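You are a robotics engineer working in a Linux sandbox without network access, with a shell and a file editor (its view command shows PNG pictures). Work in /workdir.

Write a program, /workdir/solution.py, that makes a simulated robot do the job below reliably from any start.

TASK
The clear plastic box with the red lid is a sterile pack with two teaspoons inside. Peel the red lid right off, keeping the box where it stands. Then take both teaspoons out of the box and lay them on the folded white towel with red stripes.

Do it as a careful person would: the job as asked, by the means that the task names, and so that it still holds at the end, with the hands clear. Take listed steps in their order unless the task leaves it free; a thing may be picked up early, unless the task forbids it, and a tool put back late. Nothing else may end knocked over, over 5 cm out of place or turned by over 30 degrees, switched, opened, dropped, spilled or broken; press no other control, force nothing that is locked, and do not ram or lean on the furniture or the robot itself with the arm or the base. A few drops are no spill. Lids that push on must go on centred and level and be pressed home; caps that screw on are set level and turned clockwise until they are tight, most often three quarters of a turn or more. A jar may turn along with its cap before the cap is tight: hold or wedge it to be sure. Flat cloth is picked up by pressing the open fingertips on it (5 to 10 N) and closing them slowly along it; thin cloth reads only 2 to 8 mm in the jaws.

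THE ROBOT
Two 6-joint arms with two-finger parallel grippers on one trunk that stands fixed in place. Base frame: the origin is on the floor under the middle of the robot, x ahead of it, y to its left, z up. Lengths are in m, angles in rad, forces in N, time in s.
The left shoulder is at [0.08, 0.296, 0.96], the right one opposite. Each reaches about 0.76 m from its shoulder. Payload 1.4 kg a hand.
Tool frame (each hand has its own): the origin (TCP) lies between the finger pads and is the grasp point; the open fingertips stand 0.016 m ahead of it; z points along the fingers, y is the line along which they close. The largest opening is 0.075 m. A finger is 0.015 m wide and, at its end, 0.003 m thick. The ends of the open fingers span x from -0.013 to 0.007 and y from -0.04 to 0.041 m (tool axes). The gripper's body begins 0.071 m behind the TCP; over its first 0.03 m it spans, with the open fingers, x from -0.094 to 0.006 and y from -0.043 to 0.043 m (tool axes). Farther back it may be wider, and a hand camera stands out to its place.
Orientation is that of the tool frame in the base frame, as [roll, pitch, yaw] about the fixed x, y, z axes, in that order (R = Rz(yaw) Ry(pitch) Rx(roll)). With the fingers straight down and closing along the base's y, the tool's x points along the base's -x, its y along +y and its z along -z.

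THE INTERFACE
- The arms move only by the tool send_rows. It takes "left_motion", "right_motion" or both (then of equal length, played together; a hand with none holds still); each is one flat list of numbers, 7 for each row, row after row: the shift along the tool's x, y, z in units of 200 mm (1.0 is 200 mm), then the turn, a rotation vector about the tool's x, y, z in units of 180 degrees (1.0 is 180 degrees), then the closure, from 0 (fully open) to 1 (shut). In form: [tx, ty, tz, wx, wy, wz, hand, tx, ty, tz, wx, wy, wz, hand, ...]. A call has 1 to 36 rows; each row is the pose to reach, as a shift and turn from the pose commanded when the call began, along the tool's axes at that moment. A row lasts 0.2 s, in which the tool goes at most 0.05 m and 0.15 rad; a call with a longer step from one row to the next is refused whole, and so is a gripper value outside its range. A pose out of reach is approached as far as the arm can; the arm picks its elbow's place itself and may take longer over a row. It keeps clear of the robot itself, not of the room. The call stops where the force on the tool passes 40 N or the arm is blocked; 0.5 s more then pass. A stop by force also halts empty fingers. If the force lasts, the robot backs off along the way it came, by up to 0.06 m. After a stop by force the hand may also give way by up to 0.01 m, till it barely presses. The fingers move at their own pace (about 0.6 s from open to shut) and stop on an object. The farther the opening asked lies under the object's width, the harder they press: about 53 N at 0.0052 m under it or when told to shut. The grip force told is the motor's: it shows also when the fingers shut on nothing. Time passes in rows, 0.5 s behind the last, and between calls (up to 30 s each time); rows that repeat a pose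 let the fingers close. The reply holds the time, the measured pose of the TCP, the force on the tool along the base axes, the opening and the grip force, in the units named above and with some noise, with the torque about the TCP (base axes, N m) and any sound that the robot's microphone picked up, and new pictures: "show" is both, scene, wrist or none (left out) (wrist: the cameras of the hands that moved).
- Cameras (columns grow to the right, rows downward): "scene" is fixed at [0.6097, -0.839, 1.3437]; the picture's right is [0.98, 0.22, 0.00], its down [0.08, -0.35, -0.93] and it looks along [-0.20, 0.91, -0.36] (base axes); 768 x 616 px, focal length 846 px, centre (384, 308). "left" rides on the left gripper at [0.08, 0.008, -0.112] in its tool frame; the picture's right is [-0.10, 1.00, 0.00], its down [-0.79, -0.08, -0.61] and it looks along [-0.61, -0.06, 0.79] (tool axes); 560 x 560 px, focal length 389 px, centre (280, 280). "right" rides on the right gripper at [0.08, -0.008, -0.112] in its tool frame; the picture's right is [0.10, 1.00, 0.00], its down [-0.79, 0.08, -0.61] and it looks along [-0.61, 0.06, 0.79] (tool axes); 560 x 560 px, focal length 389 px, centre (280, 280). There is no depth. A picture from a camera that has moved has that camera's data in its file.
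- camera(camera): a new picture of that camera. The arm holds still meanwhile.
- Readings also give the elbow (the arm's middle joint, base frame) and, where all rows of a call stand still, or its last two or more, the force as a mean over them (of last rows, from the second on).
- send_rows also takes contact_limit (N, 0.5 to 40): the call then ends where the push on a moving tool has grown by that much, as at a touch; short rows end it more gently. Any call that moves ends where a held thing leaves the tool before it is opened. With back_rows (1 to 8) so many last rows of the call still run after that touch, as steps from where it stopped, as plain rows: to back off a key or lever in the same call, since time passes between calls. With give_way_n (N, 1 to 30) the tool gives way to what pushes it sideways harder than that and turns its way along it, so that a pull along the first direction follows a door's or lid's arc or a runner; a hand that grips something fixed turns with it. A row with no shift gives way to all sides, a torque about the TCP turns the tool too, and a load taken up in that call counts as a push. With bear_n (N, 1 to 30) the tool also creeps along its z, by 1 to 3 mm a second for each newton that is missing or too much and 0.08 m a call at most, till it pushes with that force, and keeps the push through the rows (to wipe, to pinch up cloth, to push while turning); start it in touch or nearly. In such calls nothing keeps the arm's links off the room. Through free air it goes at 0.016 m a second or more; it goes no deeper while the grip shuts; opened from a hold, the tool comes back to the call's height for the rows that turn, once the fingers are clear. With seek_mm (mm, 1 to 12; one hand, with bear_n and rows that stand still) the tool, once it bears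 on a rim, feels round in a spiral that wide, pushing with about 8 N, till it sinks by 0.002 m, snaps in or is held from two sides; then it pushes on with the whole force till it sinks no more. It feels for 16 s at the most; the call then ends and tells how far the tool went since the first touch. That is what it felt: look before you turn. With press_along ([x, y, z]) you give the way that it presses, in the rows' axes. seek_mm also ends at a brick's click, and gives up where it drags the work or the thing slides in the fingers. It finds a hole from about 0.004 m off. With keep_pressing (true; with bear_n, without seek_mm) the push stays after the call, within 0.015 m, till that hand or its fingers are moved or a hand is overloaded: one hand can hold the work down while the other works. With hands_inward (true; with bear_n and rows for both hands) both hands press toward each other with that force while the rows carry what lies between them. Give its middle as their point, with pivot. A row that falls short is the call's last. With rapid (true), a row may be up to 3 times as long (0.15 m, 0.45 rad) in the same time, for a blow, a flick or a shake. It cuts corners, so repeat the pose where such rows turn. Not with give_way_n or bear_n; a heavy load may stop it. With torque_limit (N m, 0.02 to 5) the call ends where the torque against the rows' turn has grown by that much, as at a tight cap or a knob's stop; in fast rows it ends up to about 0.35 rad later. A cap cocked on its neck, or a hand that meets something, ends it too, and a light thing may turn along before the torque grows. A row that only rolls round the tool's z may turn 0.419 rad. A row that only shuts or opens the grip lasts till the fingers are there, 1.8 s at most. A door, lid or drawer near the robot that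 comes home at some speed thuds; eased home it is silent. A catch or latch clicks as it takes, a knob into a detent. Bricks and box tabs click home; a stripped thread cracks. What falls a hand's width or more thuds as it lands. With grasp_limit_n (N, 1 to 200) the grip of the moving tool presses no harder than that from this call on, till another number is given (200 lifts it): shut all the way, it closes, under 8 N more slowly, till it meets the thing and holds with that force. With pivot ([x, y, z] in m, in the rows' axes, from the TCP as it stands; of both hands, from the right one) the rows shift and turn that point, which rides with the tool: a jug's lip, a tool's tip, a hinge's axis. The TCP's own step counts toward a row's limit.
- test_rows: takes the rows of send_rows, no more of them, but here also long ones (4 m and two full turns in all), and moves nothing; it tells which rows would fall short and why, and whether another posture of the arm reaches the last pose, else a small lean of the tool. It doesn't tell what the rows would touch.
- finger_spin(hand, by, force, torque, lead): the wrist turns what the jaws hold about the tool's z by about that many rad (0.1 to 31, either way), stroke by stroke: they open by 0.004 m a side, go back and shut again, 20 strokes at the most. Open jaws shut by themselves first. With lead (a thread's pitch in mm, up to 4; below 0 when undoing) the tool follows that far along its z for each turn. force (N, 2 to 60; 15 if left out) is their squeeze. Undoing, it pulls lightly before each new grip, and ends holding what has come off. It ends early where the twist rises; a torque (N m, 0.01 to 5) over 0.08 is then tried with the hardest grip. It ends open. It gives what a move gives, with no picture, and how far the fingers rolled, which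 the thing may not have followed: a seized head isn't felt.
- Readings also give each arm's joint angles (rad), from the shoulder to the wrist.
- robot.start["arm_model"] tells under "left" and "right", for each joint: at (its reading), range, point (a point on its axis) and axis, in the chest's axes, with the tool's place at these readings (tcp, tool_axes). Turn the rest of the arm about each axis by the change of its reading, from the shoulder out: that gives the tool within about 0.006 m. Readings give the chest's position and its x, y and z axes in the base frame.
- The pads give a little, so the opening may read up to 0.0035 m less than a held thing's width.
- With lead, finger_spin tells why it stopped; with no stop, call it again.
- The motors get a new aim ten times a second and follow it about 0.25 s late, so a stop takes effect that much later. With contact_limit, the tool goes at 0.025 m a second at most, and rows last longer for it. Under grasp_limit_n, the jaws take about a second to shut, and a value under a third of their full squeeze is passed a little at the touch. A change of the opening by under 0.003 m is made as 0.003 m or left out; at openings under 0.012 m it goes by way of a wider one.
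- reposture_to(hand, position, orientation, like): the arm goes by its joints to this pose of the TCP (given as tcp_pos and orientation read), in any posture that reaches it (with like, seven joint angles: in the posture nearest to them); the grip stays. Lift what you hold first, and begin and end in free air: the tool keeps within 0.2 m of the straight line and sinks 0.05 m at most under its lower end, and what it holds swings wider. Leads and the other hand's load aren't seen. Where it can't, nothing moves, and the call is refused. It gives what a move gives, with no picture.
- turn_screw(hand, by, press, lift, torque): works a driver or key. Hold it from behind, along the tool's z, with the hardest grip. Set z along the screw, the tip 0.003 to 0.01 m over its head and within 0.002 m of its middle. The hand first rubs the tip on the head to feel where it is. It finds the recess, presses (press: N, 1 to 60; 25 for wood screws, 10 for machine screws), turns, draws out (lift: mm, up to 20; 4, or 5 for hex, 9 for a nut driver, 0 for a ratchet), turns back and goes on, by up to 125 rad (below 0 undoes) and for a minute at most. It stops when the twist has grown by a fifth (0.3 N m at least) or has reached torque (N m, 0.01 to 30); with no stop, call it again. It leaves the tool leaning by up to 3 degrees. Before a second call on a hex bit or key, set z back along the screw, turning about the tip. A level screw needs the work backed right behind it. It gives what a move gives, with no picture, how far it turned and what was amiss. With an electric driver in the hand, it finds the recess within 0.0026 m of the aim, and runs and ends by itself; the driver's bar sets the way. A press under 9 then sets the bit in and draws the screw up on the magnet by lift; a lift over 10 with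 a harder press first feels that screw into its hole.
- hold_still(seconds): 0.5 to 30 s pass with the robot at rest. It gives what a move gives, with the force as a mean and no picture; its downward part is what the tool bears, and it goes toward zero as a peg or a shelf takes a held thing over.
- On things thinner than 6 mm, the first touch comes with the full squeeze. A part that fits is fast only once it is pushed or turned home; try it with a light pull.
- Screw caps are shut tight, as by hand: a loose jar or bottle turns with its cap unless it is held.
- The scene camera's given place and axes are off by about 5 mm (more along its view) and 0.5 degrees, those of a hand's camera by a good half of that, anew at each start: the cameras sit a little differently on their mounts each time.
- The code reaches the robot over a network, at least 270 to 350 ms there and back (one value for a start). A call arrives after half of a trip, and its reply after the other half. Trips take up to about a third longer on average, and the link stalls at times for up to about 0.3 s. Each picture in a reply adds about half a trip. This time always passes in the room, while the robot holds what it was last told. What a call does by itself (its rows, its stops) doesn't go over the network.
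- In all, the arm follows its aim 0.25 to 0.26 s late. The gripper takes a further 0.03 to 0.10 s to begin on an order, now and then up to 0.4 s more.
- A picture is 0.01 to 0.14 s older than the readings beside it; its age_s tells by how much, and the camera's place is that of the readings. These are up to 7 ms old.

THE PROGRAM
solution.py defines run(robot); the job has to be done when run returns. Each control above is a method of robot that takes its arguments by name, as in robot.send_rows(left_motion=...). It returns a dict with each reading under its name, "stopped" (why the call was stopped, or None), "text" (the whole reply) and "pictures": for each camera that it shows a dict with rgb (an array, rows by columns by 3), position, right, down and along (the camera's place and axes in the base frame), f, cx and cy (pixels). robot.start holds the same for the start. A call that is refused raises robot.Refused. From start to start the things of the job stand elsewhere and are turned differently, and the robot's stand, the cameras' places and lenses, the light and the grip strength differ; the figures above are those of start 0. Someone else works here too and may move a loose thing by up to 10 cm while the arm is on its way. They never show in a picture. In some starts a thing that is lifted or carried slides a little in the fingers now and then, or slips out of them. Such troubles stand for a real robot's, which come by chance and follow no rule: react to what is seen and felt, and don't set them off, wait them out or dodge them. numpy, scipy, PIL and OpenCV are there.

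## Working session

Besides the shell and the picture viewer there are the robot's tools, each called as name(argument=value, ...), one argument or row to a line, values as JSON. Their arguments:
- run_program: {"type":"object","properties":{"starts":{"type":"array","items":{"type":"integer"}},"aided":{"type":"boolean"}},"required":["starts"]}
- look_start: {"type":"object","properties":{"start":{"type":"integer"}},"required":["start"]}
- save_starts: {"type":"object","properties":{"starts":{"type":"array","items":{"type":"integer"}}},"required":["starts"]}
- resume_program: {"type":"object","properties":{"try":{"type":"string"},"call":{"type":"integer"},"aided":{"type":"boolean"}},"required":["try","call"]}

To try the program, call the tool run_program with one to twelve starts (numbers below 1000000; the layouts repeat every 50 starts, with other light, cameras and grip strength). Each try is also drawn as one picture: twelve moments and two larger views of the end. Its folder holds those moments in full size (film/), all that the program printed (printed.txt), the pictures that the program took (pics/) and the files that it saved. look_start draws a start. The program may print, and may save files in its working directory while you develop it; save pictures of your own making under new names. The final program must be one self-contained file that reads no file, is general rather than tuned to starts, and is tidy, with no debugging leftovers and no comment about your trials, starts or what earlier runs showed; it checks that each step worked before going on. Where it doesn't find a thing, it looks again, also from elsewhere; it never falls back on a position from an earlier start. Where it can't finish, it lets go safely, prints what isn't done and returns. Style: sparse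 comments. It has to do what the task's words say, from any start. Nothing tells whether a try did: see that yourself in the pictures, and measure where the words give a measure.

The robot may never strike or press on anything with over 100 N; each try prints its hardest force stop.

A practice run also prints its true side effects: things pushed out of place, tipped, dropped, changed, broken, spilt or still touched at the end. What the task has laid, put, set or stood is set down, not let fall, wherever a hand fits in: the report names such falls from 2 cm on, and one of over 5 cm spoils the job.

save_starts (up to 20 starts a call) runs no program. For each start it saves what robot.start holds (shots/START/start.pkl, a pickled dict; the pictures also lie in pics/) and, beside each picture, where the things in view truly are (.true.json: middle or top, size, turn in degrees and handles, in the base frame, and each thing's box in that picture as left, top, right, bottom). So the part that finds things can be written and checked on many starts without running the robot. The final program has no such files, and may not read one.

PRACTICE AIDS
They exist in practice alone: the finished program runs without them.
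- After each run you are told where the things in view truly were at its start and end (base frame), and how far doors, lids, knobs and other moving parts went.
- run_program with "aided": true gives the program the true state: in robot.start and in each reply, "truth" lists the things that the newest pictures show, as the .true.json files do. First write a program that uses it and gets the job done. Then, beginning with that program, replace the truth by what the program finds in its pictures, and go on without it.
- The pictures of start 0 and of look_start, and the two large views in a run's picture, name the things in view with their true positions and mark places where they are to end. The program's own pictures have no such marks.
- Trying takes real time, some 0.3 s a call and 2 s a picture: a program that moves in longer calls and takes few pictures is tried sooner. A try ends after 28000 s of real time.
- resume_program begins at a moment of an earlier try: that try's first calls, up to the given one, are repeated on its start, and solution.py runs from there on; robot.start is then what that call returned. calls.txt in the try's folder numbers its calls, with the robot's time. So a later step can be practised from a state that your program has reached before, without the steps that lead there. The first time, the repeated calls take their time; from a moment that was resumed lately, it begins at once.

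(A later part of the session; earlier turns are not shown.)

View /workdir/pics/m.png

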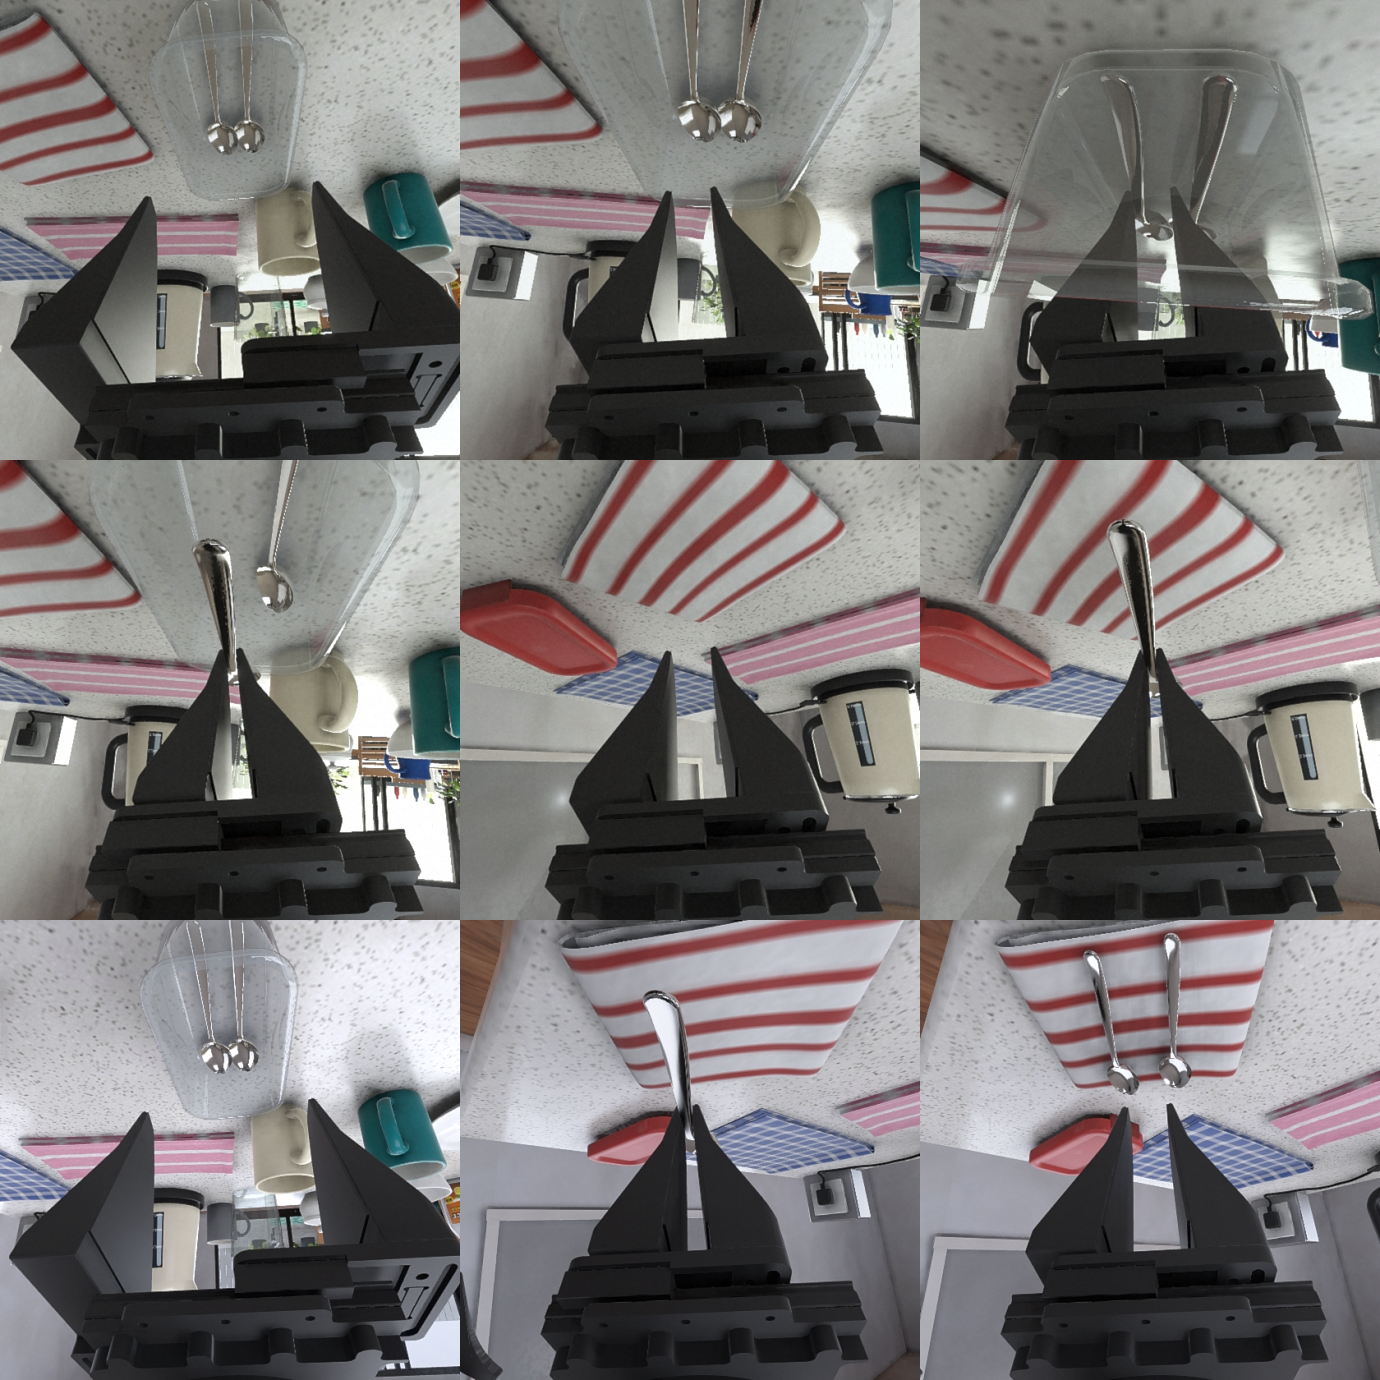

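```bash
cd /workdir && cat src/a_geo.py src/b_vis.py
```

```text
"""Peel the lid off the sterile box and lay its two teaspoons on the striped towel."""
import cv2
import numpy as np
from scipy.ndimage import map_coordinates
from scipy.optimize import least_squares
from scipy.spatial.transform import Rotation

COUNTER = 0.9
OPEN = 0.075
TIP = 0.016


class Trouble(Exception):
    pass


# Geometry

def pose(p, R=np.eye(3)):
    T = np.eye(4)
    T[:3, :3], T[:3, 3] = R, p
    return T


def unit(v):
    return np.asarray(v, float) / np.linalg.norm(v)


def spin(w):
    return cv2.Rodrigues(np.asarray(w, float))[0]


def frame(z, x):
    z = unit(z)
    x = unit(x - z * np.dot(x, z))
    return np.column_stack([x, np.cross(z, x), z])


def twist(A, B):
    """Shift and turn from pose A to pose B."""
    return np.r_[B[:3, 3] - A[:3, 3], Rotation.from_matrix(B[:3, :3] @ A[:3, :3].T).as_rotvec()]


def motion(d):
    return pose(d[:3], spin(d[3:]))


def carry(T, points):
    return np.asarray(points) @ T[:3, :3].T + T[:3, 3]


def place(x, y, yaw=0.0):
    return pose([x, y, COUNTER], spin([0, 0, yaw]))


def yaw_of(T):
    return np.arctan2(T[1, 0], T[0, 0])


def facing(yaw, dip, roll=0.0):
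    """Tool axes for fingers that point along yaw, dipped and rolled (degrees); unrolled, the jaws close level."""
    level = frame([1, 0, 0], [0, 0, -1])
    yaw, dip, roll = np.radians([yaw, dip, roll])
    return spin([0, 0, yaw]) @ spin([0, dip, 0]) @ spin([roll, 0, 0]) @ level


def tips_at(point, R):
    return pose(point - TIP * R[:, 2], R)


def backed(T, back=0.0, up=0.0):
    return pose(T[:3, 3] - back * T[:3, 2] + [0, 0, up], T[:3, :3])


# Pictures

def project(pic, C, points):
    Q = (points - C[:3, 3]) @ C[:3, :3]
    return Q[:, :2] / np.maximum(Q[:, 2:], 0.01) * pic['f'] + [pic['cx'] - 0.5, pic['cy'] - 0.5]


def redness(rgb):
    r, g, b = cv2.split(cv2.GaussianBlur(rgb.astype(np.float32), (0, 0), 0.7))
    return (r - np.maximum(g, b) - 0.7 * np.maximum(g - b, 0)) / (r + 12)


class TopView:
    """A level grid at height z round a point, onto which pictures are laid."""

    def __init__(self, middle, half, z, cell):
        self.cell = cell
        xs, ys = (m + np.arange(-h, h, cell) for m, h in zip(middle, half))
        self.xy = np.dstack(np.meshgrid(xs, ys))
        self.points = np.column_stack([self.xy.reshape(-1, 2), np.full(xs.size * ys.size, z)])

    def lay(self, pic, C, image):
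        uv = project(pic, C, self.points).astype(np.float32).reshape(self.xy.shape)
        return cv2.remap(image, uv[..., 0], uv[..., 1], cv2.INTER_LINEAR)

    def match(self, image, pattern, radius, yaws):
        """Best score and place of a pattern, given as weights over a thing's own x and y."""
        n = int(radius / self.cell)
        X, Y = np.meshgrid(*[np.arange(-n, n + 1) * self.cell] * 2)
        best = (-np.inf, None)
        for yaw in yaws:
            c, s = np.cos(yaw), np.sin(yaw)
            weights = pattern(c * X + s * Y, c * Y - s * X).astype(np.float32)
            _, score, _, (i, j) = cv2.minMaxLoc(cv2.filter2D(image, -1, weights, borderType=cv2.BORDER_CONSTANT))
            if score > best[0]:
                best = (score, place(*self.xy[j, i], yaw))
        return best


def rounded(x, y, a, b, r):
    """Signed distance from a rounded rectangle."""
    dx, dy = np.abs(x) - a + r, np.abs(y) - b + r
    return np.hypot(np.maximum(dx, 0), np.maximum(dy, 0)) + np.minimum(np.maximum(dx, dy), 0) - r


def red_mask(pic):
    return np.clip((redness(pic['rgb']) - 0.15) / 0.25, 0, 1)


# The lid

LID = (0.0845, 0.0486, 0.030)
LID_LOW, LID_TOP = 0.0508, 0.068
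LID_MIDDLE = pose([0, 0, 0.06])


def lid_parts():
    a, b, r = LID
    t = np.concatenate([np.linspace(k, k + 1, 7) for k in range(4)]) * np.pi / 2
    corners = np.repeat([(1, 1), (-1, 1), (-1, -1), (1, -1)], 7, axis=0) * [a - r, b - r]
    body = np.vstack([np.column_stack([corners + (r - inset) * np.column_stack([np.cos(t), np.sin(t)]), np.full(28, z)])
                      for inset, z in ((0, LID_LOW), (0, 0.065), (0.0014, 0.0671), (0.0045, LID_TOP))])
    tab = np.array([(x, y, z) for x in (0.0828, 0.0843) for y in (-0.0247, 0.0247) for z in (0.0409, 0.065)])
    return [body, tab, tab * [-1, 1, 1]]


def lid_pattern(x, y):
    d = rounded(x, y, *LID)
    inside, ring = d < -0.004, (d > 0.008) & (d < 0.03)
    return inside / inside.sum() - ring / ring.sum()


def spot_lid(pic, C, top=COUNTER + LID_TOP):
    views = [TopView((0.55, 0.0), (0.35, 0.7), z, 0.004) for z in (top - 0.002, top - 0.016)]
    red = np.minimum(*[view.lay(pic, C, red_mask(pic)) for view in views])
    score, T = views[0].match(red, lid_pattern, 0.12, np.radians(np.arange(-90, 90, 7.5)))
    return T if score > 0.45 else None


def aim_at_lid(pic, C):
    """Turn the camera till the lid's expected silhouette covers the red patch that is most like it."""
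    uv = project(pic, C, lid_parts()[0])
    corner, size = uv.min(0) - 16, np.ptp(uv, axis=0) + 32
    if size.max() > 1000:
        return C
    shape = np.zeros((size[::-1] / 2).astype(int), np.float32)
    cv2.fillConvexPoly(shape, cv2.convexHull(((uv - corner) / 2).astype(np.int32)), 1)
    ring = cv2.dilate(shape, np.ones((13, 13))) - shape
    red = cv2.resize(red_mask(pic), None, fx=0.5, fy=0.5, interpolation=cv2.INTER_AREA)
    score = cv2.filter2D(red, -1, shape / shape.sum() - ring / ring.sum(), borderType=cv2.BORDER_CONSTANT)
    expected, found = (unit([u - pic['cx'], v - pic['cy'], pic['f']])
                       for u, v in (corner + size / 2, 2 * np.array(cv2.minMaxLoc(score)[3])))
    return C @ pose([0, 0, 0], spin(np.cross(found, expected)))


def lid_outline(pic, C):
    """Points on the lid's silhouette, with their outward normals in the picture."""
    hulls = []
    for P in lid_parts():
        uv = project(pic, C, P).astype(np.float32)
        k = cv2.convexHull(uv, returnPoints=False)[:, 0]
        hulls.append((P[k], uv[k]))
    points, normals = [], []
    for P, uv in hulls:
        d = np.roll(uv, -1, 0) - uv
        length = np.linalg.norm(d, axis=1)
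        run = np.r_[0, np.cumsum(length)]
        s = np.arange(2, min(run[-1], 4000), 4.0)
        i = np.searchsorted(run, s, 'right') - 1
        t = ((s - run[i]) / length[i])[:, None]
        X = P[i] * (1 - t) + np.roll(P, -1, 0)[i] * t
        q = project(pic, C, X)
        n = np.column_stack([d[i, 1], -d[i, 0]]) / length[i, None]
        n *= np.sign(((q - uv.mean(0)) * n).sum(1))[:, None]
        keep = np.array([all(cv2.pointPolygonTest(other, (float(u), float(v)), False) < 0
                             for _, other in hulls if other is not uv) for u, v in q + 1.5 * n], bool)
        points.append(X[keep])
        normals.append(n[keep])
    return np.vstack(points), np.vstack(normals)


def red_edges(red, contrast, q, n, reach):
    """Where the red ends along each normal, and whether such an edge was found."""
    s = np.arange(-reach - 2, reach + 2.01, 0.5)
    xy = q[:, None] + s[None, :, None] * n[:, None]
    v, d = (map_coordinates(image, [xy[..., 1], xy[..., 0]], order=1, cval=np.nan) for image in (red, contrast))
    drop = np.nan_to_num(v[:, :-8] - v[:, 8:]) * (v[:, :-8] > 0.22) * (v[:, 8:] < 0.3)
    rows, k = np.arange(len(q)), np.argmax(drop * (1 - 0.5 * (s[4:-4] / reach) ** 2), 1)
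    w = d[rows[:, None], k[:, None] + np.arange(9)]
    step = w[:, 0] - w[:, -1]
    part = np.clip((w - w[:, -1:]) / np.maximum(step, 1)[:, None], 0, 1)
    offset = np.nan_to_num(s[k] + 0.5 * (part.sum(1) - 0.5))
    return q + offset[:, None] * n, (drop[rows, k] > 0.18) & (step > 12)


def fit_lid(pic, guess):
    """The share of the outline that fits, the camera's pose in the box's frame and its covariance."""
    rgb = pic['rgb'].astype(np.float32)
    red, contrast = redness(rgb), cv2.GaussianBlur(rgb[..., 0] - rgb[..., 1], (0, 0), 0.7)
    spread, y = np.array([0.02] * 3 + [0.06] * 3), np.zeros(6)

    def camera(y):
        return LID_MIDDLE @ motion(y * spread) @ np.linalg.inv(LID_MIDDLE) @ guess

    for reach in (16, 11, 7, 4, 3, 3):
        X, n = lid_outline(pic, camera(y))
        edge, found = red_edges(red, contrast, project(pic, camera(y), X), n, reach)
        if found.sum() < 20:
            return 0.0, None, None

        def misfit(y):
            return np.r_[((project(pic, camera(y), X[found]) - edge[found]) * n[found]).sum(1), y]

        fit = least_squares(misfit, y, loss='cauchy', f_scale=max(0.6, reach / 5), max_nfev=15)
        y = fit.x
    J = fit.jac[:-6] / spread
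    information = J.T @ J * 60 / found.sum() + np.diag(0.1 / spread ** 2)
    return (np.abs(fit.fun[:-6]) < 1.2).sum() / len(X), camera(y), np.linalg.inv(information)


# The towel

TOWEL = (0.079, 0.082, 0.002)
TOWEL_TOP = 0.017


def towel_pattern(x, y):
    wave = np.cos(2 * np.pi * x / 0.0328) * (np.abs(y) < 0.076)
    stripes, gaps = np.maximum(wave - 0.4, 0) * (np.abs(x) < 0.08), np.maximum(-wave, 0) * (np.abs(x) < 0.066)
    return stripes / stripes.sum() - gaps / gaps.sum()


def spot_towel(pic, C):
    red, z = red_mask(pic), COUNTER + TOWEL_TOP
    view = TopView((0.55, -0.1), (0.3, 0.55), z, 0.004)
    _, T = view.match(view.lay(pic, C, red), towel_pattern, 0.14, np.radians(np.arange(-90, 90, 5)))
    view = TopView(T[:2, 3], (0.15, 0.15), z, 0.002)
    return view.match(view.lay(pic, C, red), towel_pattern, 0.14, yaw_of(T) + np.radians(np.arange(-4, 5)))


# The open fingertips in the left hand's picture; the right one's is its mirror image

FINGERTIPS = [
    ((0.004, -0.040, 0.008), [(179.6, 239.8), (174.3, 238.4), (171.1, 240.4), (141.8, 281.4), (136.8, 286.9),
                              (117.4, 305.4), (187.3, 305.4), (186.2, 262.4)]),
    ((0.004, 0.040, 0.008), [(380.4, 222.8), (378.3, 247.2), (382.6, 285.4), (434.4, 285.4), (434.4, 271.8),
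                             (417.9, 257.8), (388.1, 222.1), (384.3, 220.9)])]


def fingertip_shifts(pic, side):
    """For each fingertip that stands out clearly: its place on the tool and how far it is off in the picture."""
    def peak(a, b, c):
        return 0.5 * (a - c) / min(a - 2 * b + c, -1e-6)

    grey = np.log(pic['rgb'][:, ::side, 0].astype(np.float32) + 8)
    for point, outline in FINGERTIPS:
        outline = np.array(outline)
        u, v = outline[np.argmin(outline[:, 1])].astype(int) - [35, 12]
        shape = np.ones((56 * 8, 70 * 8), np.float32)
        cv2.fillPoly(shape, [np.round((outline - [u, v] + 0.5) * 8 - 0.5).astype(np.int32)], 0)
        shape = cv2.GaussianBlur(cv2.resize(shape, (70, 56), interpolation=cv2.INTER_AREA), (0, 0), 0.8)
        score = cv2.matchTemplate(grey[v - 25:v + 81, u - 25:u + 95], shape, cv2.TM_CCOEFF_NORMED)
        j, i = np.array(np.unravel_index(score[1:-1, 1:-1].argmax(), (49, 49))) + 1
        if score[j, i] > 0.85:
            shift = [side * (i - 25 + peak(*score[j, i - 1:i + 2])), j - 25 + peak(*score[j - 1:j + 2, i])]
            yield np.array([point]) * [1, side, 1], np.array(shift)


# The counter

def bare_counter(view, pic, C):
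    """Where the picture shows the counter's own pale colour."""
    rgb = cv2.medianBlur(view.lay(pic, C, pic['rgb']), 5).astype(np.float32) + 4
    light, tint = rgb.mean(2), np.log(rgb[..., ::2] / rgb[..., 1:2])
    near = (light > 60) & (np.linalg.norm(view.xy - C[:2, 3], axis=2) < 0.45)
    if not near.any():
        return near
    pale = near & (light >= np.median(light[near]))
    return (light > 0.6 * np.median(light[pale])) & (np.abs(tint - np.median(tint[pale], 0)).max(2) < 0.07)
```

```bash
cd /workdir && cat src/c_arm.py
```

```text
# The arms

PLAY = np.array([0.004, 0.009, 0.009, 0.007, 0.007, 0.006])
STIFFNESS = np.array([80.0, 80.0, 80.0, 10.0, 10.0, 10.0])


class Belief:
    """A Kalman estimate of the box's place, the scene camera's error and the errors of both arms."""
    BOX, SCENE = slice(0, 3), slice(3, 9)
    ARMS = {'left': slice(9, 24), 'right': slice(24, 39)}

    def __init__(self):
        arm = [0.007] * 3 + [0.05] * 3 + [0.012] * 3 + [0.004] * 3 + [0.006] * 3
        self.mean = np.zeros(39)
        self.cov = np.diag(np.square([0.1, 0.1, 0.5] + [0.006] * 3 + [0.008] * 3 + arm * 2))

    def loosen_box(self, distance, angle):
        self.cov[self.BOX, self.BOX] += np.diag(np.square([distance, distance, angle]))

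    def update(self, misfit, noise, gate):
        """Take in a measurement, given as a function that should be zero, unless it is too unlikely."""
        x = self.mean
        for _ in range(3):
            r = misfit(x)
            H = np.column_stack([(misfit(x + d) - r) * 1e6 for d in np.eye(len(x)) * 1e-6])
            weight = np.linalg.inv(H @ self.cov @ H.T + noise)
            surprise, gain = r + H @ (self.mean - x), self.cov @ H.T @ weight
            x = self.mean - gain @ surprise
        self.chi = surprise @ weight @ surprise
        if self.chi > gate:
            return False
        self.mean, self.cov = x, self.cov - gain @ H @ self.cov
        return True


class Arm:
    """Kinematics in joint readings; the poses that go in and out are true ones."""

    def __init__(self, name, start, belief):
        model, chest = start['arm_model'][name], np.array(start['chest position'])
        self.name, self.belief, self.side = name, belief, 1 if name == 'left' else -1
        self.used = [i for i, axis in enumerate(model['axis']) if any(axis)]
        self.axes = np.array([unit(model['axis'][i]) for i in self.used])
        self.points = np.array(model['point'])[self.used] + chest
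        self.zero = np.array(model['at'])[self.used]
        self.low, self.high = (np.array(model['range'])[self.used] + [0.02, -0.02]).T
        self.low[2] = max(self.low[2], 0.25)
        self.tool = pose(model['tcp'] + chest, Rotation.from_matrix(np.array(model['tool_axes']).T).as_matrix())
        self.mount = pose([0.08, self.side * 0.0079, -0.1113],
                          frame([-0.6091, -self.side * 0.0598, 0.7908], [-self.side * 0.0975, 0.9952, 0.0]))
        self.read(start)
        self.aim, self.opening = self.q, OPEN

    def chain(self, q):
        T, axes, points = np.eye(4), [], []
        for axis, point, angle in zip(self.axes, self.points, q - self.zero):
            axes.append(T[:3, :3] @ axis)
            points.append(carry(T, point))
            R = spin(axis * angle)
            T = T @ pose(point - R @ point, R)
        T = T @ self.tool
        return T, np.hstack([np.cross(axes, T[:3, 3] - np.array(points)), axes]).T

    def solve(self, T, q, low=-np.inf, high=np.inf):
        weight = np.array([1, 1, 1, 0.2, 0.2, 0.2])
        for _ in range(30):
            now, J = self.chain(q)
            e, J = twist(now, T) * weight, J * weight[:, None]
            step = np.clip(np.linalg.solve(J.T @ J + 2e-5 * np.eye(6), J.T @ e), -0.3, 0.3)
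            q, before = np.clip(q + step, low, high), q
            if np.abs(q - before).max() < 1e-4:
                break
        return q, np.linalg.norm(e)

    def read(self, reply):
        value = {key[len(self.name) + 1:]: v for key, v in reply.items() if key.startswith(self.name)}
        T = pose(value['tcp_pos'], Rotation.from_euler('xyz', value['orientation']).as_matrix())
        self.q = self.solve(T, np.array(value['joint angles'])[self.used])[0]
        self.width, self.force = value['width'], np.array(value['wrist_force'])

    def errors(self, x=None):
        return np.split((self.belief.mean if x is None else x)[Belief.ARMS[self.name]], [6, 9])

    def at(self, q=None, x=None):
        offset, shift, _ = self.errors(x)
        return pose(shift) @ self.chain((self.q if q is None else q) + offset)[0]

    def camera_mount(self, x=None):
        return self.mount @ motion(self.errors(x)[2])

    def joints_for(self, T, near):
        """Joint readings for a true pose, or None where it is out of reach."""
        offset, shift, _ = self.errors()
        q, miss = self.solve(pose(-shift) @ T, near + offset, self.low + offset, self.high + offset)
        return q - offset if miss < 0.003 else None

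    def plan(self, goals, step=0.035):
        """Joint aims along straight lines through the goals; each joint is led by its dead band."""
        q, before, aims = self.q, self.at(), []
        lead = np.clip(self.aim - q, -PLAY, PLAY)
        for T in goals:
            d = twist(before, T)
            n = int(max(np.linalg.norm(d[:3]) / step, np.linalg.norm(d[3:]) / 0.11)) + 1
            for part in np.arange(1, n + 1) / n:
                ahead = self.joints_for(pose(before[:3, 3] + d[:3] * part, spin(d[3:] * part) @ before[:3, :3]), q)
                if ahead is None:
                    raise Trouble(f'a pose is out of reach of the {self.name} arm')
                lead, q = np.clip(lead + 8 * (ahead - q), -PLAY, PLAY), ahead
                aims.append(q + lead)
            before = T
        return aims + aims[-1:]

    def loaded(self, q, force, point):
        """The aim with which the soft joints, standing at q, exert a force through a point."""
        J = self.chain(q + self.errors()[0])[1]
        return q + J.T @ np.r_[force, np.cross(point - self.at(q)[:3, 3], force)] / STIFFNESS

    def divided(self, aims):
        steps, before = [], self.aim
        for aim in aims:
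            d = twist(self.chain(before)[0], self.chain(aim)[0])
            n = int(max(np.linalg.norm(d[:3]) / 0.045, np.linalg.norm(d[3:]) / 0.135)) + 1
            steps += list(np.linspace(before, aim, n + 1)[1:])
            before = aim
        return steps

    def rows(self, aims):
        base, rows = np.linalg.inv(self.chain(self.aim)[0]), []
        for aim in aims:
            d = twist(np.eye(4), base @ self.chain(aim)[0])
            rows += [*d[:3] / 0.2, *d[3:] / np.pi, np.clip(1 - self.opening / OPEN, 0, 1)]
        return [float(v) for v in rows]


class Rig:
    """Moves the arms and keeps the belief up to date."""

    def __init__(self, robot):
        self.robot, self.reply, self.belief, self.popped = robot, robot.start, Belief(), False
        self.left, self.right = self.arms = [Arm(name, robot.start, self.belief) for name in ('left', 'right')]

    def take(self, reply):
        self.reply = reply
        self.popped |= 'pop' in str(reply.get('heard'))
        for arm in self.arms:
            arm.read(reply)

    def send(self, plans, **options):
        """Play the arms' joint aims together; tells whether they ran to the end."""
        plans = {arm: arm.divided(aims) for arm, aims in plans.items()}
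        count = max(map(len, plans.values()))
        for first in range(0, count, 36):
            parts = {arm: (aims + aims[-1:] * count)[first:min(first + 36, count)] for arm, aims in plans.items()}
            self.take(self.robot.send_rows(**{f'{arm.name}_motion': arm.rows(part) for arm, part in parts.items()},
                                           **options))
            if self.reply['stopped']:
                for arm in self.arms:
                    arm.aim = arm.q
                return False
            for arm, part in parts.items():
                arm.aim = part[-1]
        return True

    def move(self, arm, *goals, step=0.035):
        """A move through free air; tells whether it got there."""
        done = self.send({arm: arm.plan(goals, step)})
        if np.linalg.norm(arm.force) < 12:
            arm.aim = arm.q + np.clip(arm.aim - arm.q, -1.7 * PLAY, 1.7 * PLAY)
        return done and np.linalg.norm(twist(arm.at(), goals[-1])[:3]) < 0.015

    def settle(self, arm, T, within=0.001):
        """Work off what friction has left of the way to T."""
        for _ in range(4):
            q = arm.joints_for(T, arm.q)
            if q is None or np.linalg.norm(twist(arm.at(), T)[:3]) < within or np.linalg.norm(arm.force) > 12:
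                break
            rest, lead = q - arm.q, np.clip(arm.aim - arm.q, -1.5 * PLAY, 1.5 * PLAY)
            push = np.sign(rest) * np.maximum(lead * np.sign(rest), 0.7 * PLAY)
            self.send({arm: [q + np.where(np.abs(rest) < 0.0007, 0.5 * lead, push)] * 2})

    def jaws(self, arm, opening, **options):
        arm.opening = opening
        return self.send({arm: [arm.aim] * 2}, **options)

    def picture(self, name):
        return self.robot.camera(camera=name)['pictures'][name]

    def camera(self, name, pic, x=None):
        x = self.belief.mean if x is None else x
        if name == 'scene':
            return pose(pic['position'], frame(pic['along'], pic['right'])) @ motion(x[Belief.SCENE])
        arm = self.left if name == 'left' else self.right
        return arm.at(x=x) @ arm.camera_mount(x)

    def box(self, x=None):
        return place(*(self.belief.mean if x is None else x)[Belief.BOX])

    def see_fingertips(self, arm, pic):
        """Learn from the open fingertips how the camera sits on the hand; tells whether both were seen."""
        seen = 0
        for point, shift in fingertip_shifts(pic, arm.side):
            pixel = project(pic, arm.mount, point)[0] + shift
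            seen += self.belief.update(lambda x: project(pic, arm.camera_mount(x), point)[0] - pixel, np.eye(2), 16)
        return seen == 2

    def see_lid(self, name, pic):
        """Learn from the outline of the lid on its box; tells whether it was seen."""
        C = self.camera(name, pic)
        share, seen, cov = fit_lid(pic, aim_at_lid(pic, np.linalg.inv(self.box()) @ C))
        spotted = spot_lid(pic, C) if share < 0.75 else None
        if spotted is not None:
            fits = [fit_lid(pic, aim_at_lid(pic, np.linalg.inv(place(*spotted[:2, 3], yaw)) @ C))
                    for yaw in (yaw_of(spotted), 0.0)]
            share, seen, cov = max([(share, seen, cov)] + [f for f in fits if f[0] > 0.75], key=lambda f: f[0])
        self.share = share
        if share < 0.45:
            return False

        def misfit(x):
            D = seen @ np.linalg.inv(self.camera(name, pic, x)) @ self.box(x)
            return twist(LID_MIDDLE, D @ LID_MIDDLE)

        noise = cov + np.diag(np.square([0.001] * 3 + [0.005] * 3))
        if self.belief.update(misfit, noise, 30):
            return True
        if share < 0.75:
            return False
        self.belief.loosen_box(0.3, 0.5)
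        return self.belief.update(misfit, noise, 60)
```

```bash
cd /workdir && cat src/d_job.py; cat mk.sh lg.sh; cat dev/dbg.py
```

```text
# The job

class Job(Rig):
    def __init__(self, robot):
        super().__init__(robot)
        self.towel, self.lid = None, None
        self.ground = TopView((0.55, -0.2), (0.3, 0.6), COUNTER, 0.005)
        self.bare = np.zeros(self.ground.xy.shape[:2], bool)

    def first_reachable(self, arm, poses):
        for T in poses:
            if arm.joints_for(T, arm.q) is not None:
                return T
        raise Trouble(f'the {arm.name} arm cannot reach')

    def look_from(self, arm, base, point, yaw, dip, roll=0.0):
        self.move(arm, self.first_reachable(arm, (base @ pose(point, facing(yaw, dip - less, roll))
                                                  for less in range(0, 30, 4))))
        return self.picture(arm.name)

    def see_counter(self, name, pic):
        self.bare |= bare_counter(self.ground, pic, self.camera(name, pic))

    def see_towel(self, name, pic):
        score, towel = spot_towel(pic, self.camera(name, pic))
        self.score = score
        if score > 0.25:
            self.towel = towel
        return score > 0.25

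    def survey(self):
        left, right = self.arms
        self.belief.mean[:2] = 0.5, 0.1
        self.see_lid('scene', self.robot.start['pictures']['scene'])
        y = self.box()[1, 3]
        self.send({arm: arm.plan([backed(arm.at(), up=0.14), pose((0.35, y + side, z), facing(0, 68))])
                   for arm, side, z in ((left, 0.19, 1.04), (right, -0.3, 1.08))})
        for arm in self.arms:
            self.see_fingertips(arm, self.picture(arm.name))
        self.see_lid('right', self.look_from(right, self.box(), (-0.12, -0.12, 0.16), 42, 48))
        for side in (-0.25, -0.45):
            pic = self.look_from(right, pose(self.box()[:3, 3]), (-0.13, side, 0.19), 0, 66)
            self.see_counter('right', pic)
            if side == -0.25:
                self.see_towel('right', pic)
        self.see_lid('right', self.look_from(right, self.box(), (-0.07, -0.13, 0.12), 75, 25, 90))
        self.see_lid('right', self.look_from(right, self.box(), (-0.055, -0.11, 0.085), 80, 15, 90))
        self.see_lid('left', self.look_from(left, self.box(), (-0.13, 0.03, 0.15), -15, 55))
        self.see_lid('left', self.look_from(left, self.box(), (-0.12, 0.035, 0.115), -20, 25))

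    def hold_pose(self, dip, depth, up=0.0):
        """The box is wider than the jaws, so they take its near end aslant: by one long wall and the far bevel."""
        ahead = facing(-22.5, 0)[:, 2]
        return self.box() @ tips_at([-0.049, 0.0055, 0.005 + up] + depth * ahead, facing(-22.5, dip))

    def hold_box(self):
        left, depth = self.left, 0.0
        dip = next(d for d in range(4, 14) if all(left.joints_for(self.hold_pose(d, back), left.q) is not None
                                                  for back in (-0.01, 0)))
        self.dip = dip
        self.move(left, self.hold_pose(dip + 6, -0.045, 0.04))
        self.move(left, self.hold_pose(dip + 4, -0.035, 0.008), step=0.012)
        self.move(left, self.hold_pose(dip, -0.01, 0.001), step=0.006)
        for _ in range(4):
            self.move(left, self.hold_pose(dip, depth), step=0.003)
            self.jaws(left, 0.059, grasp_limit_n=10)
            if left.width > 0.0668:
                break
            depth += min((0.069 - left.width) / 0.8, 0.006)
            self.jaws(left, OPEN)
        self.jaws(left, 0.059, grasp_limit_n=200)

    def pinch_lid(self):
        right = self.right
        self.see_lid('right', self.picture('right'))
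        grip = tips_at([-0.045, -0.0425, 0.058], facing(80, 15, 90))
        right.opening = 0.045
        self.move(right, self.box() @ backed(grip, 0.03, 0.002))
        self.see_lid('right', self.picture('right'))
        self.move(right, self.box() @ grip, step=0.006)
        self.settle(right, self.box() @ grip, 0.002)
        self.jaws(right, 0.0)
        self.lid_in_hand = np.linalg.inv(right.at()) @ self.box() @ pose([0, 0, LID_LOW])

    def peel(self):
        """Pull the lid's corner up while the left hand bears down against it."""
        left, right = self.arms
        point = carry(self.box(), [-0.06, -0.045, 0.055])
        hold, pinch = left.q, right.q
        for pull in range(3, 12):
            if self.popped:
                break
            plans = {right: list(np.linspace(right.aim, right.loaded(pinch, [0, 0, pull], point), 3)[1:])}
            aim = left.loaded(hold, [0, 0, -pull - 1], point)
            if np.abs(aim - hold).max() < 0.18:
                plans[left] = list(np.linspace(left.aim, aim, 3)[1:])
            self.pull = pull
            if not self.send(plans):
                break
        right.aim = right.q + np.clip(right.aim - right.q, -PLAY, PLAY)
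        self.send({left: list(np.linspace(left.aim, left.loaded(hold, [0, 0, -4], point), 3)[1:]), right: [right.aim]})
        # The lower fingertip lies under the box's rim: the lid's far side goes up first, then the lid slides out.
        tips, R, axes = carry(right.at(pinch), [0, 0, TIP]), right.at(pinch)[:3, :3], self.box()[:3, :3]
        way = [tips_at(tips + axes @ [0, -out, up], spin(axes[:, 0] * np.radians(tilt)) @ R)
               for tilt, out, up in ((5, 0, 0.004), (10, 0, 0.004), (11, 0.012, 0.005), (11, 0.014, 0.016), (0, 0.016, 0.035))]
        self.move(right, *way[:3], step=0.003)
        self.move(right, *way[3:], step=0.005)
        self.send({left: list(np.linspace(left.aim, hold, 3)[1:])})

    def lid_spot(self):
        """The nearest patch of bare counter on which the right hand can lay the lid."""
        right, xy = self.right, self.ground.xy
        free = self.bare.copy()
        for T, shape, margin in ((self.towel, TOWEL, 0.012), (self.box(), LID, 0.05)):
            local = (xy - T[:2, 3]) @ T[:2, :2]
            free &= rounded(local[..., 0], local[..., 1], *shape) > margin
        room = cv2.distanceTransform(free.astype(np.uint8), cv2.DIST_L2, 5) * self.ground.cell
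        n = int(0.135 / self.ground.cell)
        X, Y = np.meshgrid(*[np.arange(-n, n + 1) * self.ground.cell] * 2)
        options = []
        for yaw in np.radians(np.arange(-110, 1, 10)):
            x, y = np.cos(yaw) * X + np.sin(yaw) * Y, np.cos(yaw) * Y - np.sin(yaw) * X
            shape = (rounded(x, y, *LID) < 0) | (rounded(x + 0.028, y + 0.075, 0.04, 0.035, 0.01) < 0)
            gap = cv2.erode(room, shape.astype(np.uint8), borderValue=0)[::2, ::2]
            for p, g in zip(xy[::2, ::2][gap > 0.005], gap[gap > 0.005]):
                options.append((np.linalg.norm(p - self.box()[:2, 3]) - 10 * min(g, 0.03), *p, yaw))
        for _, x, y, yaw in sorted(options)[:1500:3]:
            spot = place(x, y, yaw)
            if all(right.joints_for(T, right.q) is not None for T in self.lid_way(spot)):
                return spot
        raise Trouble('no free place for the lid')

    def lid_way(self, spot):
        """Poses of the hand: over the spot, with the lid's far edge down, with the fingers down, and drawn out."""
        level = spot @ np.linalg.inv(self.lid_in_hand)
        tips, ahead = carry(level, [0, 0, TIP]), unit(level[:3, 2] * [1, 1, 0])
        R = spin(np.cross([0, 0, 1], ahead) * np.radians(14)) @ level[:3, :3]
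        return [backed(level, up=0.055)] + [tips_at(tips + [0, 0, up] - back * ahead, R)
                                            for up, back in ((0.022, 0), (0.005, 0), (0.009, 0.016), (0.07, 0.035))]

    def lay_lid(self):
        right = self.right
        self.lid = self.lid_spot()
        over, edge, down, out, clear = self.lid_way(self.lid)
        aside = pose(self.box()[:3, 1] * -0.085) @ right.at()
        self.move(right, aside, over, step=0.025)
        self.move(right, edge, step=0.008)
        self.jaws(right, 0.0, grasp_limit_n=5)
        self.move(right, down, step=0.004)
        self.jaws(right, 0.026, grasp_limit_n=200)
        self.move(right, out, step=0.006)
        self.move(right, clear)

    def release_box(self):
        left = self.left
        self.jaws(left, OPEN)
        self.move(left, self.hold_pose(self.dip + 4, -0.035, 0.008), step=0.008)
        self.move(left, self.hold_pose(self.dip + 6, -0.045, 0.04), self.box() @ pose((-0.12, 0.03, 0.13), facing(-15, 35)))
#!/bin/bash
# mk.sh [extra files...] : src + extras -> solution.py
cd /workdir; cat src/[a-y]_*.py "$@" > solution.py; python3 -c "import ast;ast.parse(open('solution.py').read())"
#!/bin/bash
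sed 's/teaspoon[^;]*\(; \|$\)//g; s/towel[^;]*\(; \|$\)//; s/ off=.*//' $1/log.txt | grep -v 'T: *$' | tr -s ' ' | tail -${2:-30} | cut -c1-${3:-150}


# ---- development only ----
import builtins, traceback, pickle, os, copy
np.set_printoptions(precision=1, suppress=True, linewidth=200)
_log = open('log.txt', 'w')
def log(*a):
    builtins.print(*a, file=_log); _log.flush()
def print(*a):
    builtins.print(*a); log('PRINT', *a)
_S = dict(n=0, told={}, states={}, rig=None)
def _truth(reply):
    k = 0
    for t in reply.get('truth') or []:
        if t['name'] in ('lid', 'food box', 'teaspoon', 'folded tea towel') and (t['centre'][2] > 0.8 or t['centre'][2] < 0.5):
            s = f"{t['name'].split()[-1]} {t['centre']} y{t['yaw']:.0f} t{t['tilt']}"
            if s not in _S['told'].get('last', ()): k += 1; yield s
def _state(g):
    return dict(mean=g.belief.mean.copy(), cov=g.belief.cov.copy(), arms=[(a.aim.copy(), a.opening) for a in g.arms],
                extra={k: copy.deepcopy(v) for k, v in g.__dict__.items() if k not in ('robot', 'reply', 'belief', 'left', 'right', 'arms', 'ground')})
def _note(self, reply):
    _S['n'] += 1; _S['rig'] = self
    new = list(_truth(reply)); _S['told']['last'] = (list(_S['told'].get('last', ())) + new)[-12:]
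    _S['new'] = new; _S['truth'] = reply.get('truth')
_take = Rig.take
def take(self, reply):
    _note(self, reply); _take(self, reply)
Rig.take = take
def picture(self, name):
    _S['states'][_S['n']] = _state(self)
    reply = self.robot.camera(camera=name); _note(self, reply); p = reply['pictures'][name]
    _S.setdefault('pics', []).append(dict(n=_S['n'], name=name, C=self.camera(name, p), box=self.box(), truth=reply.get('truth'), at=[a.at() for a in self.arms], width=[a.width for a in self.arms],
                                          q=[a.q for a in self.arms], pic=p, why=traceback.extract_stack()[-2].name))
    if name != 'scene':
        a = self.left if name == 'left' else self.right
        d = np.linalg.norm((a.chain(a.q)[0] @ a.mount)[:3, 3] - p['position']) * 1000
        if d > 1.6: log(f'      camera crept {d:.1f}')
    if _S['new']: log('      T:', '; '.join(_S['new']))
    return p
Rig.picture = picture
_send = Rig.send
def send(self, plans, **kw):
    _S['states'][_S['n']] = _state(self)
    ok = _send(self, plans, **kw); r = self.reply; Bi = np.linalg.inv(self.box())
    who = [f.name for f in traceback.extract_stack()[-4:-1]]
    for a in plans:
        T = Bi @ a.at()
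        log(f"#{_S['n']} [{r['time']:.1f}] {who[-2]}/{who[-1]} {a.name[0].upper()} tip={(T[:3,3]+TIP*T[:3,2])*1000} dip={-np.degrees(np.arcsin(T[2,2])):.0f} lead={twist(a.at(), a.at(a.aim))[:3]*1000} F={a.force} w={a.width*1000:.1f} g={r[a.name+'_grasp_force']:.0f} {(r['stopped'] or '')[:90]}")
    for l in r['text'].split('\n'):
        if l.startswith('heard'): log('     ', l)
    if _S['new']: log('      T:', '; '.join(_S['new']))
    return ok
Rig.send = send
_see = Rig.see_lid
def see_lid(self, name, pic):
    before = self.box(); ok = _see(self, name, pic); a = self.left if name == 'left' else self.right
    log(f"   see_lid {name} {ok} share={self.share:.2f} chi={self.belief.chi:.1f} box={self.belief.mean[:2]*1000} {np.degrees(self.belief.mean[2]):.1f} off={np.degrees(a.errors()[0])} sh={a.errors()[1]*1000} m={a.errors()[2][:3]*1000}")
    return ok
Rig.see_lid = see_lid
_tips = Rig.see_fingertips
def see_fingertips(self, arm, pic):
    ok = _tips(self, arm, pic); log('   tips', arm.name, ok, arm.errors()[2][:3] * 1000); return ok
Rig.see_fingertips = see_fingertips
def variant():
    f = '/workdir/dev/variant.txt'; v = open(f).read().split()
    open(f, 'w').write(' '.join(v[1:] or v)); return v[0]
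def restore(cls, robot, folder, call):
    st = pickle.load(open(f'/workdir/runs/{folder}/state.pkl', 'rb'))
    now = robot.start; robot.start = {**st['start'], **now}
    g = cls(robot); s = st['states'][call]
    g.belief.mean, g.belief.cov = s['mean'], s['cov']; g.__dict__.update(s['extra'])
    for a, (aim, opening) in zip(g.arms, s['arms']): a.aim, a.opening = aim, opening
    _S['n'] = call
    return g
_run = run
def run(robot):
    try:
        _run(robot)
    except Exception:
        log(traceback.format_exc()); builtins.print(traceback.format_exc()[-400:])
    if _S['rig']:
        _S['states'][_S['n']] = _state(_S['rig'])
        pickle.dump(dict(states=_S['states'], pics=_S.get('pics'), start={k: v for k, v in robot.start.items() if k != 'pictures'}), open('state.pkl', 'wb'))
```

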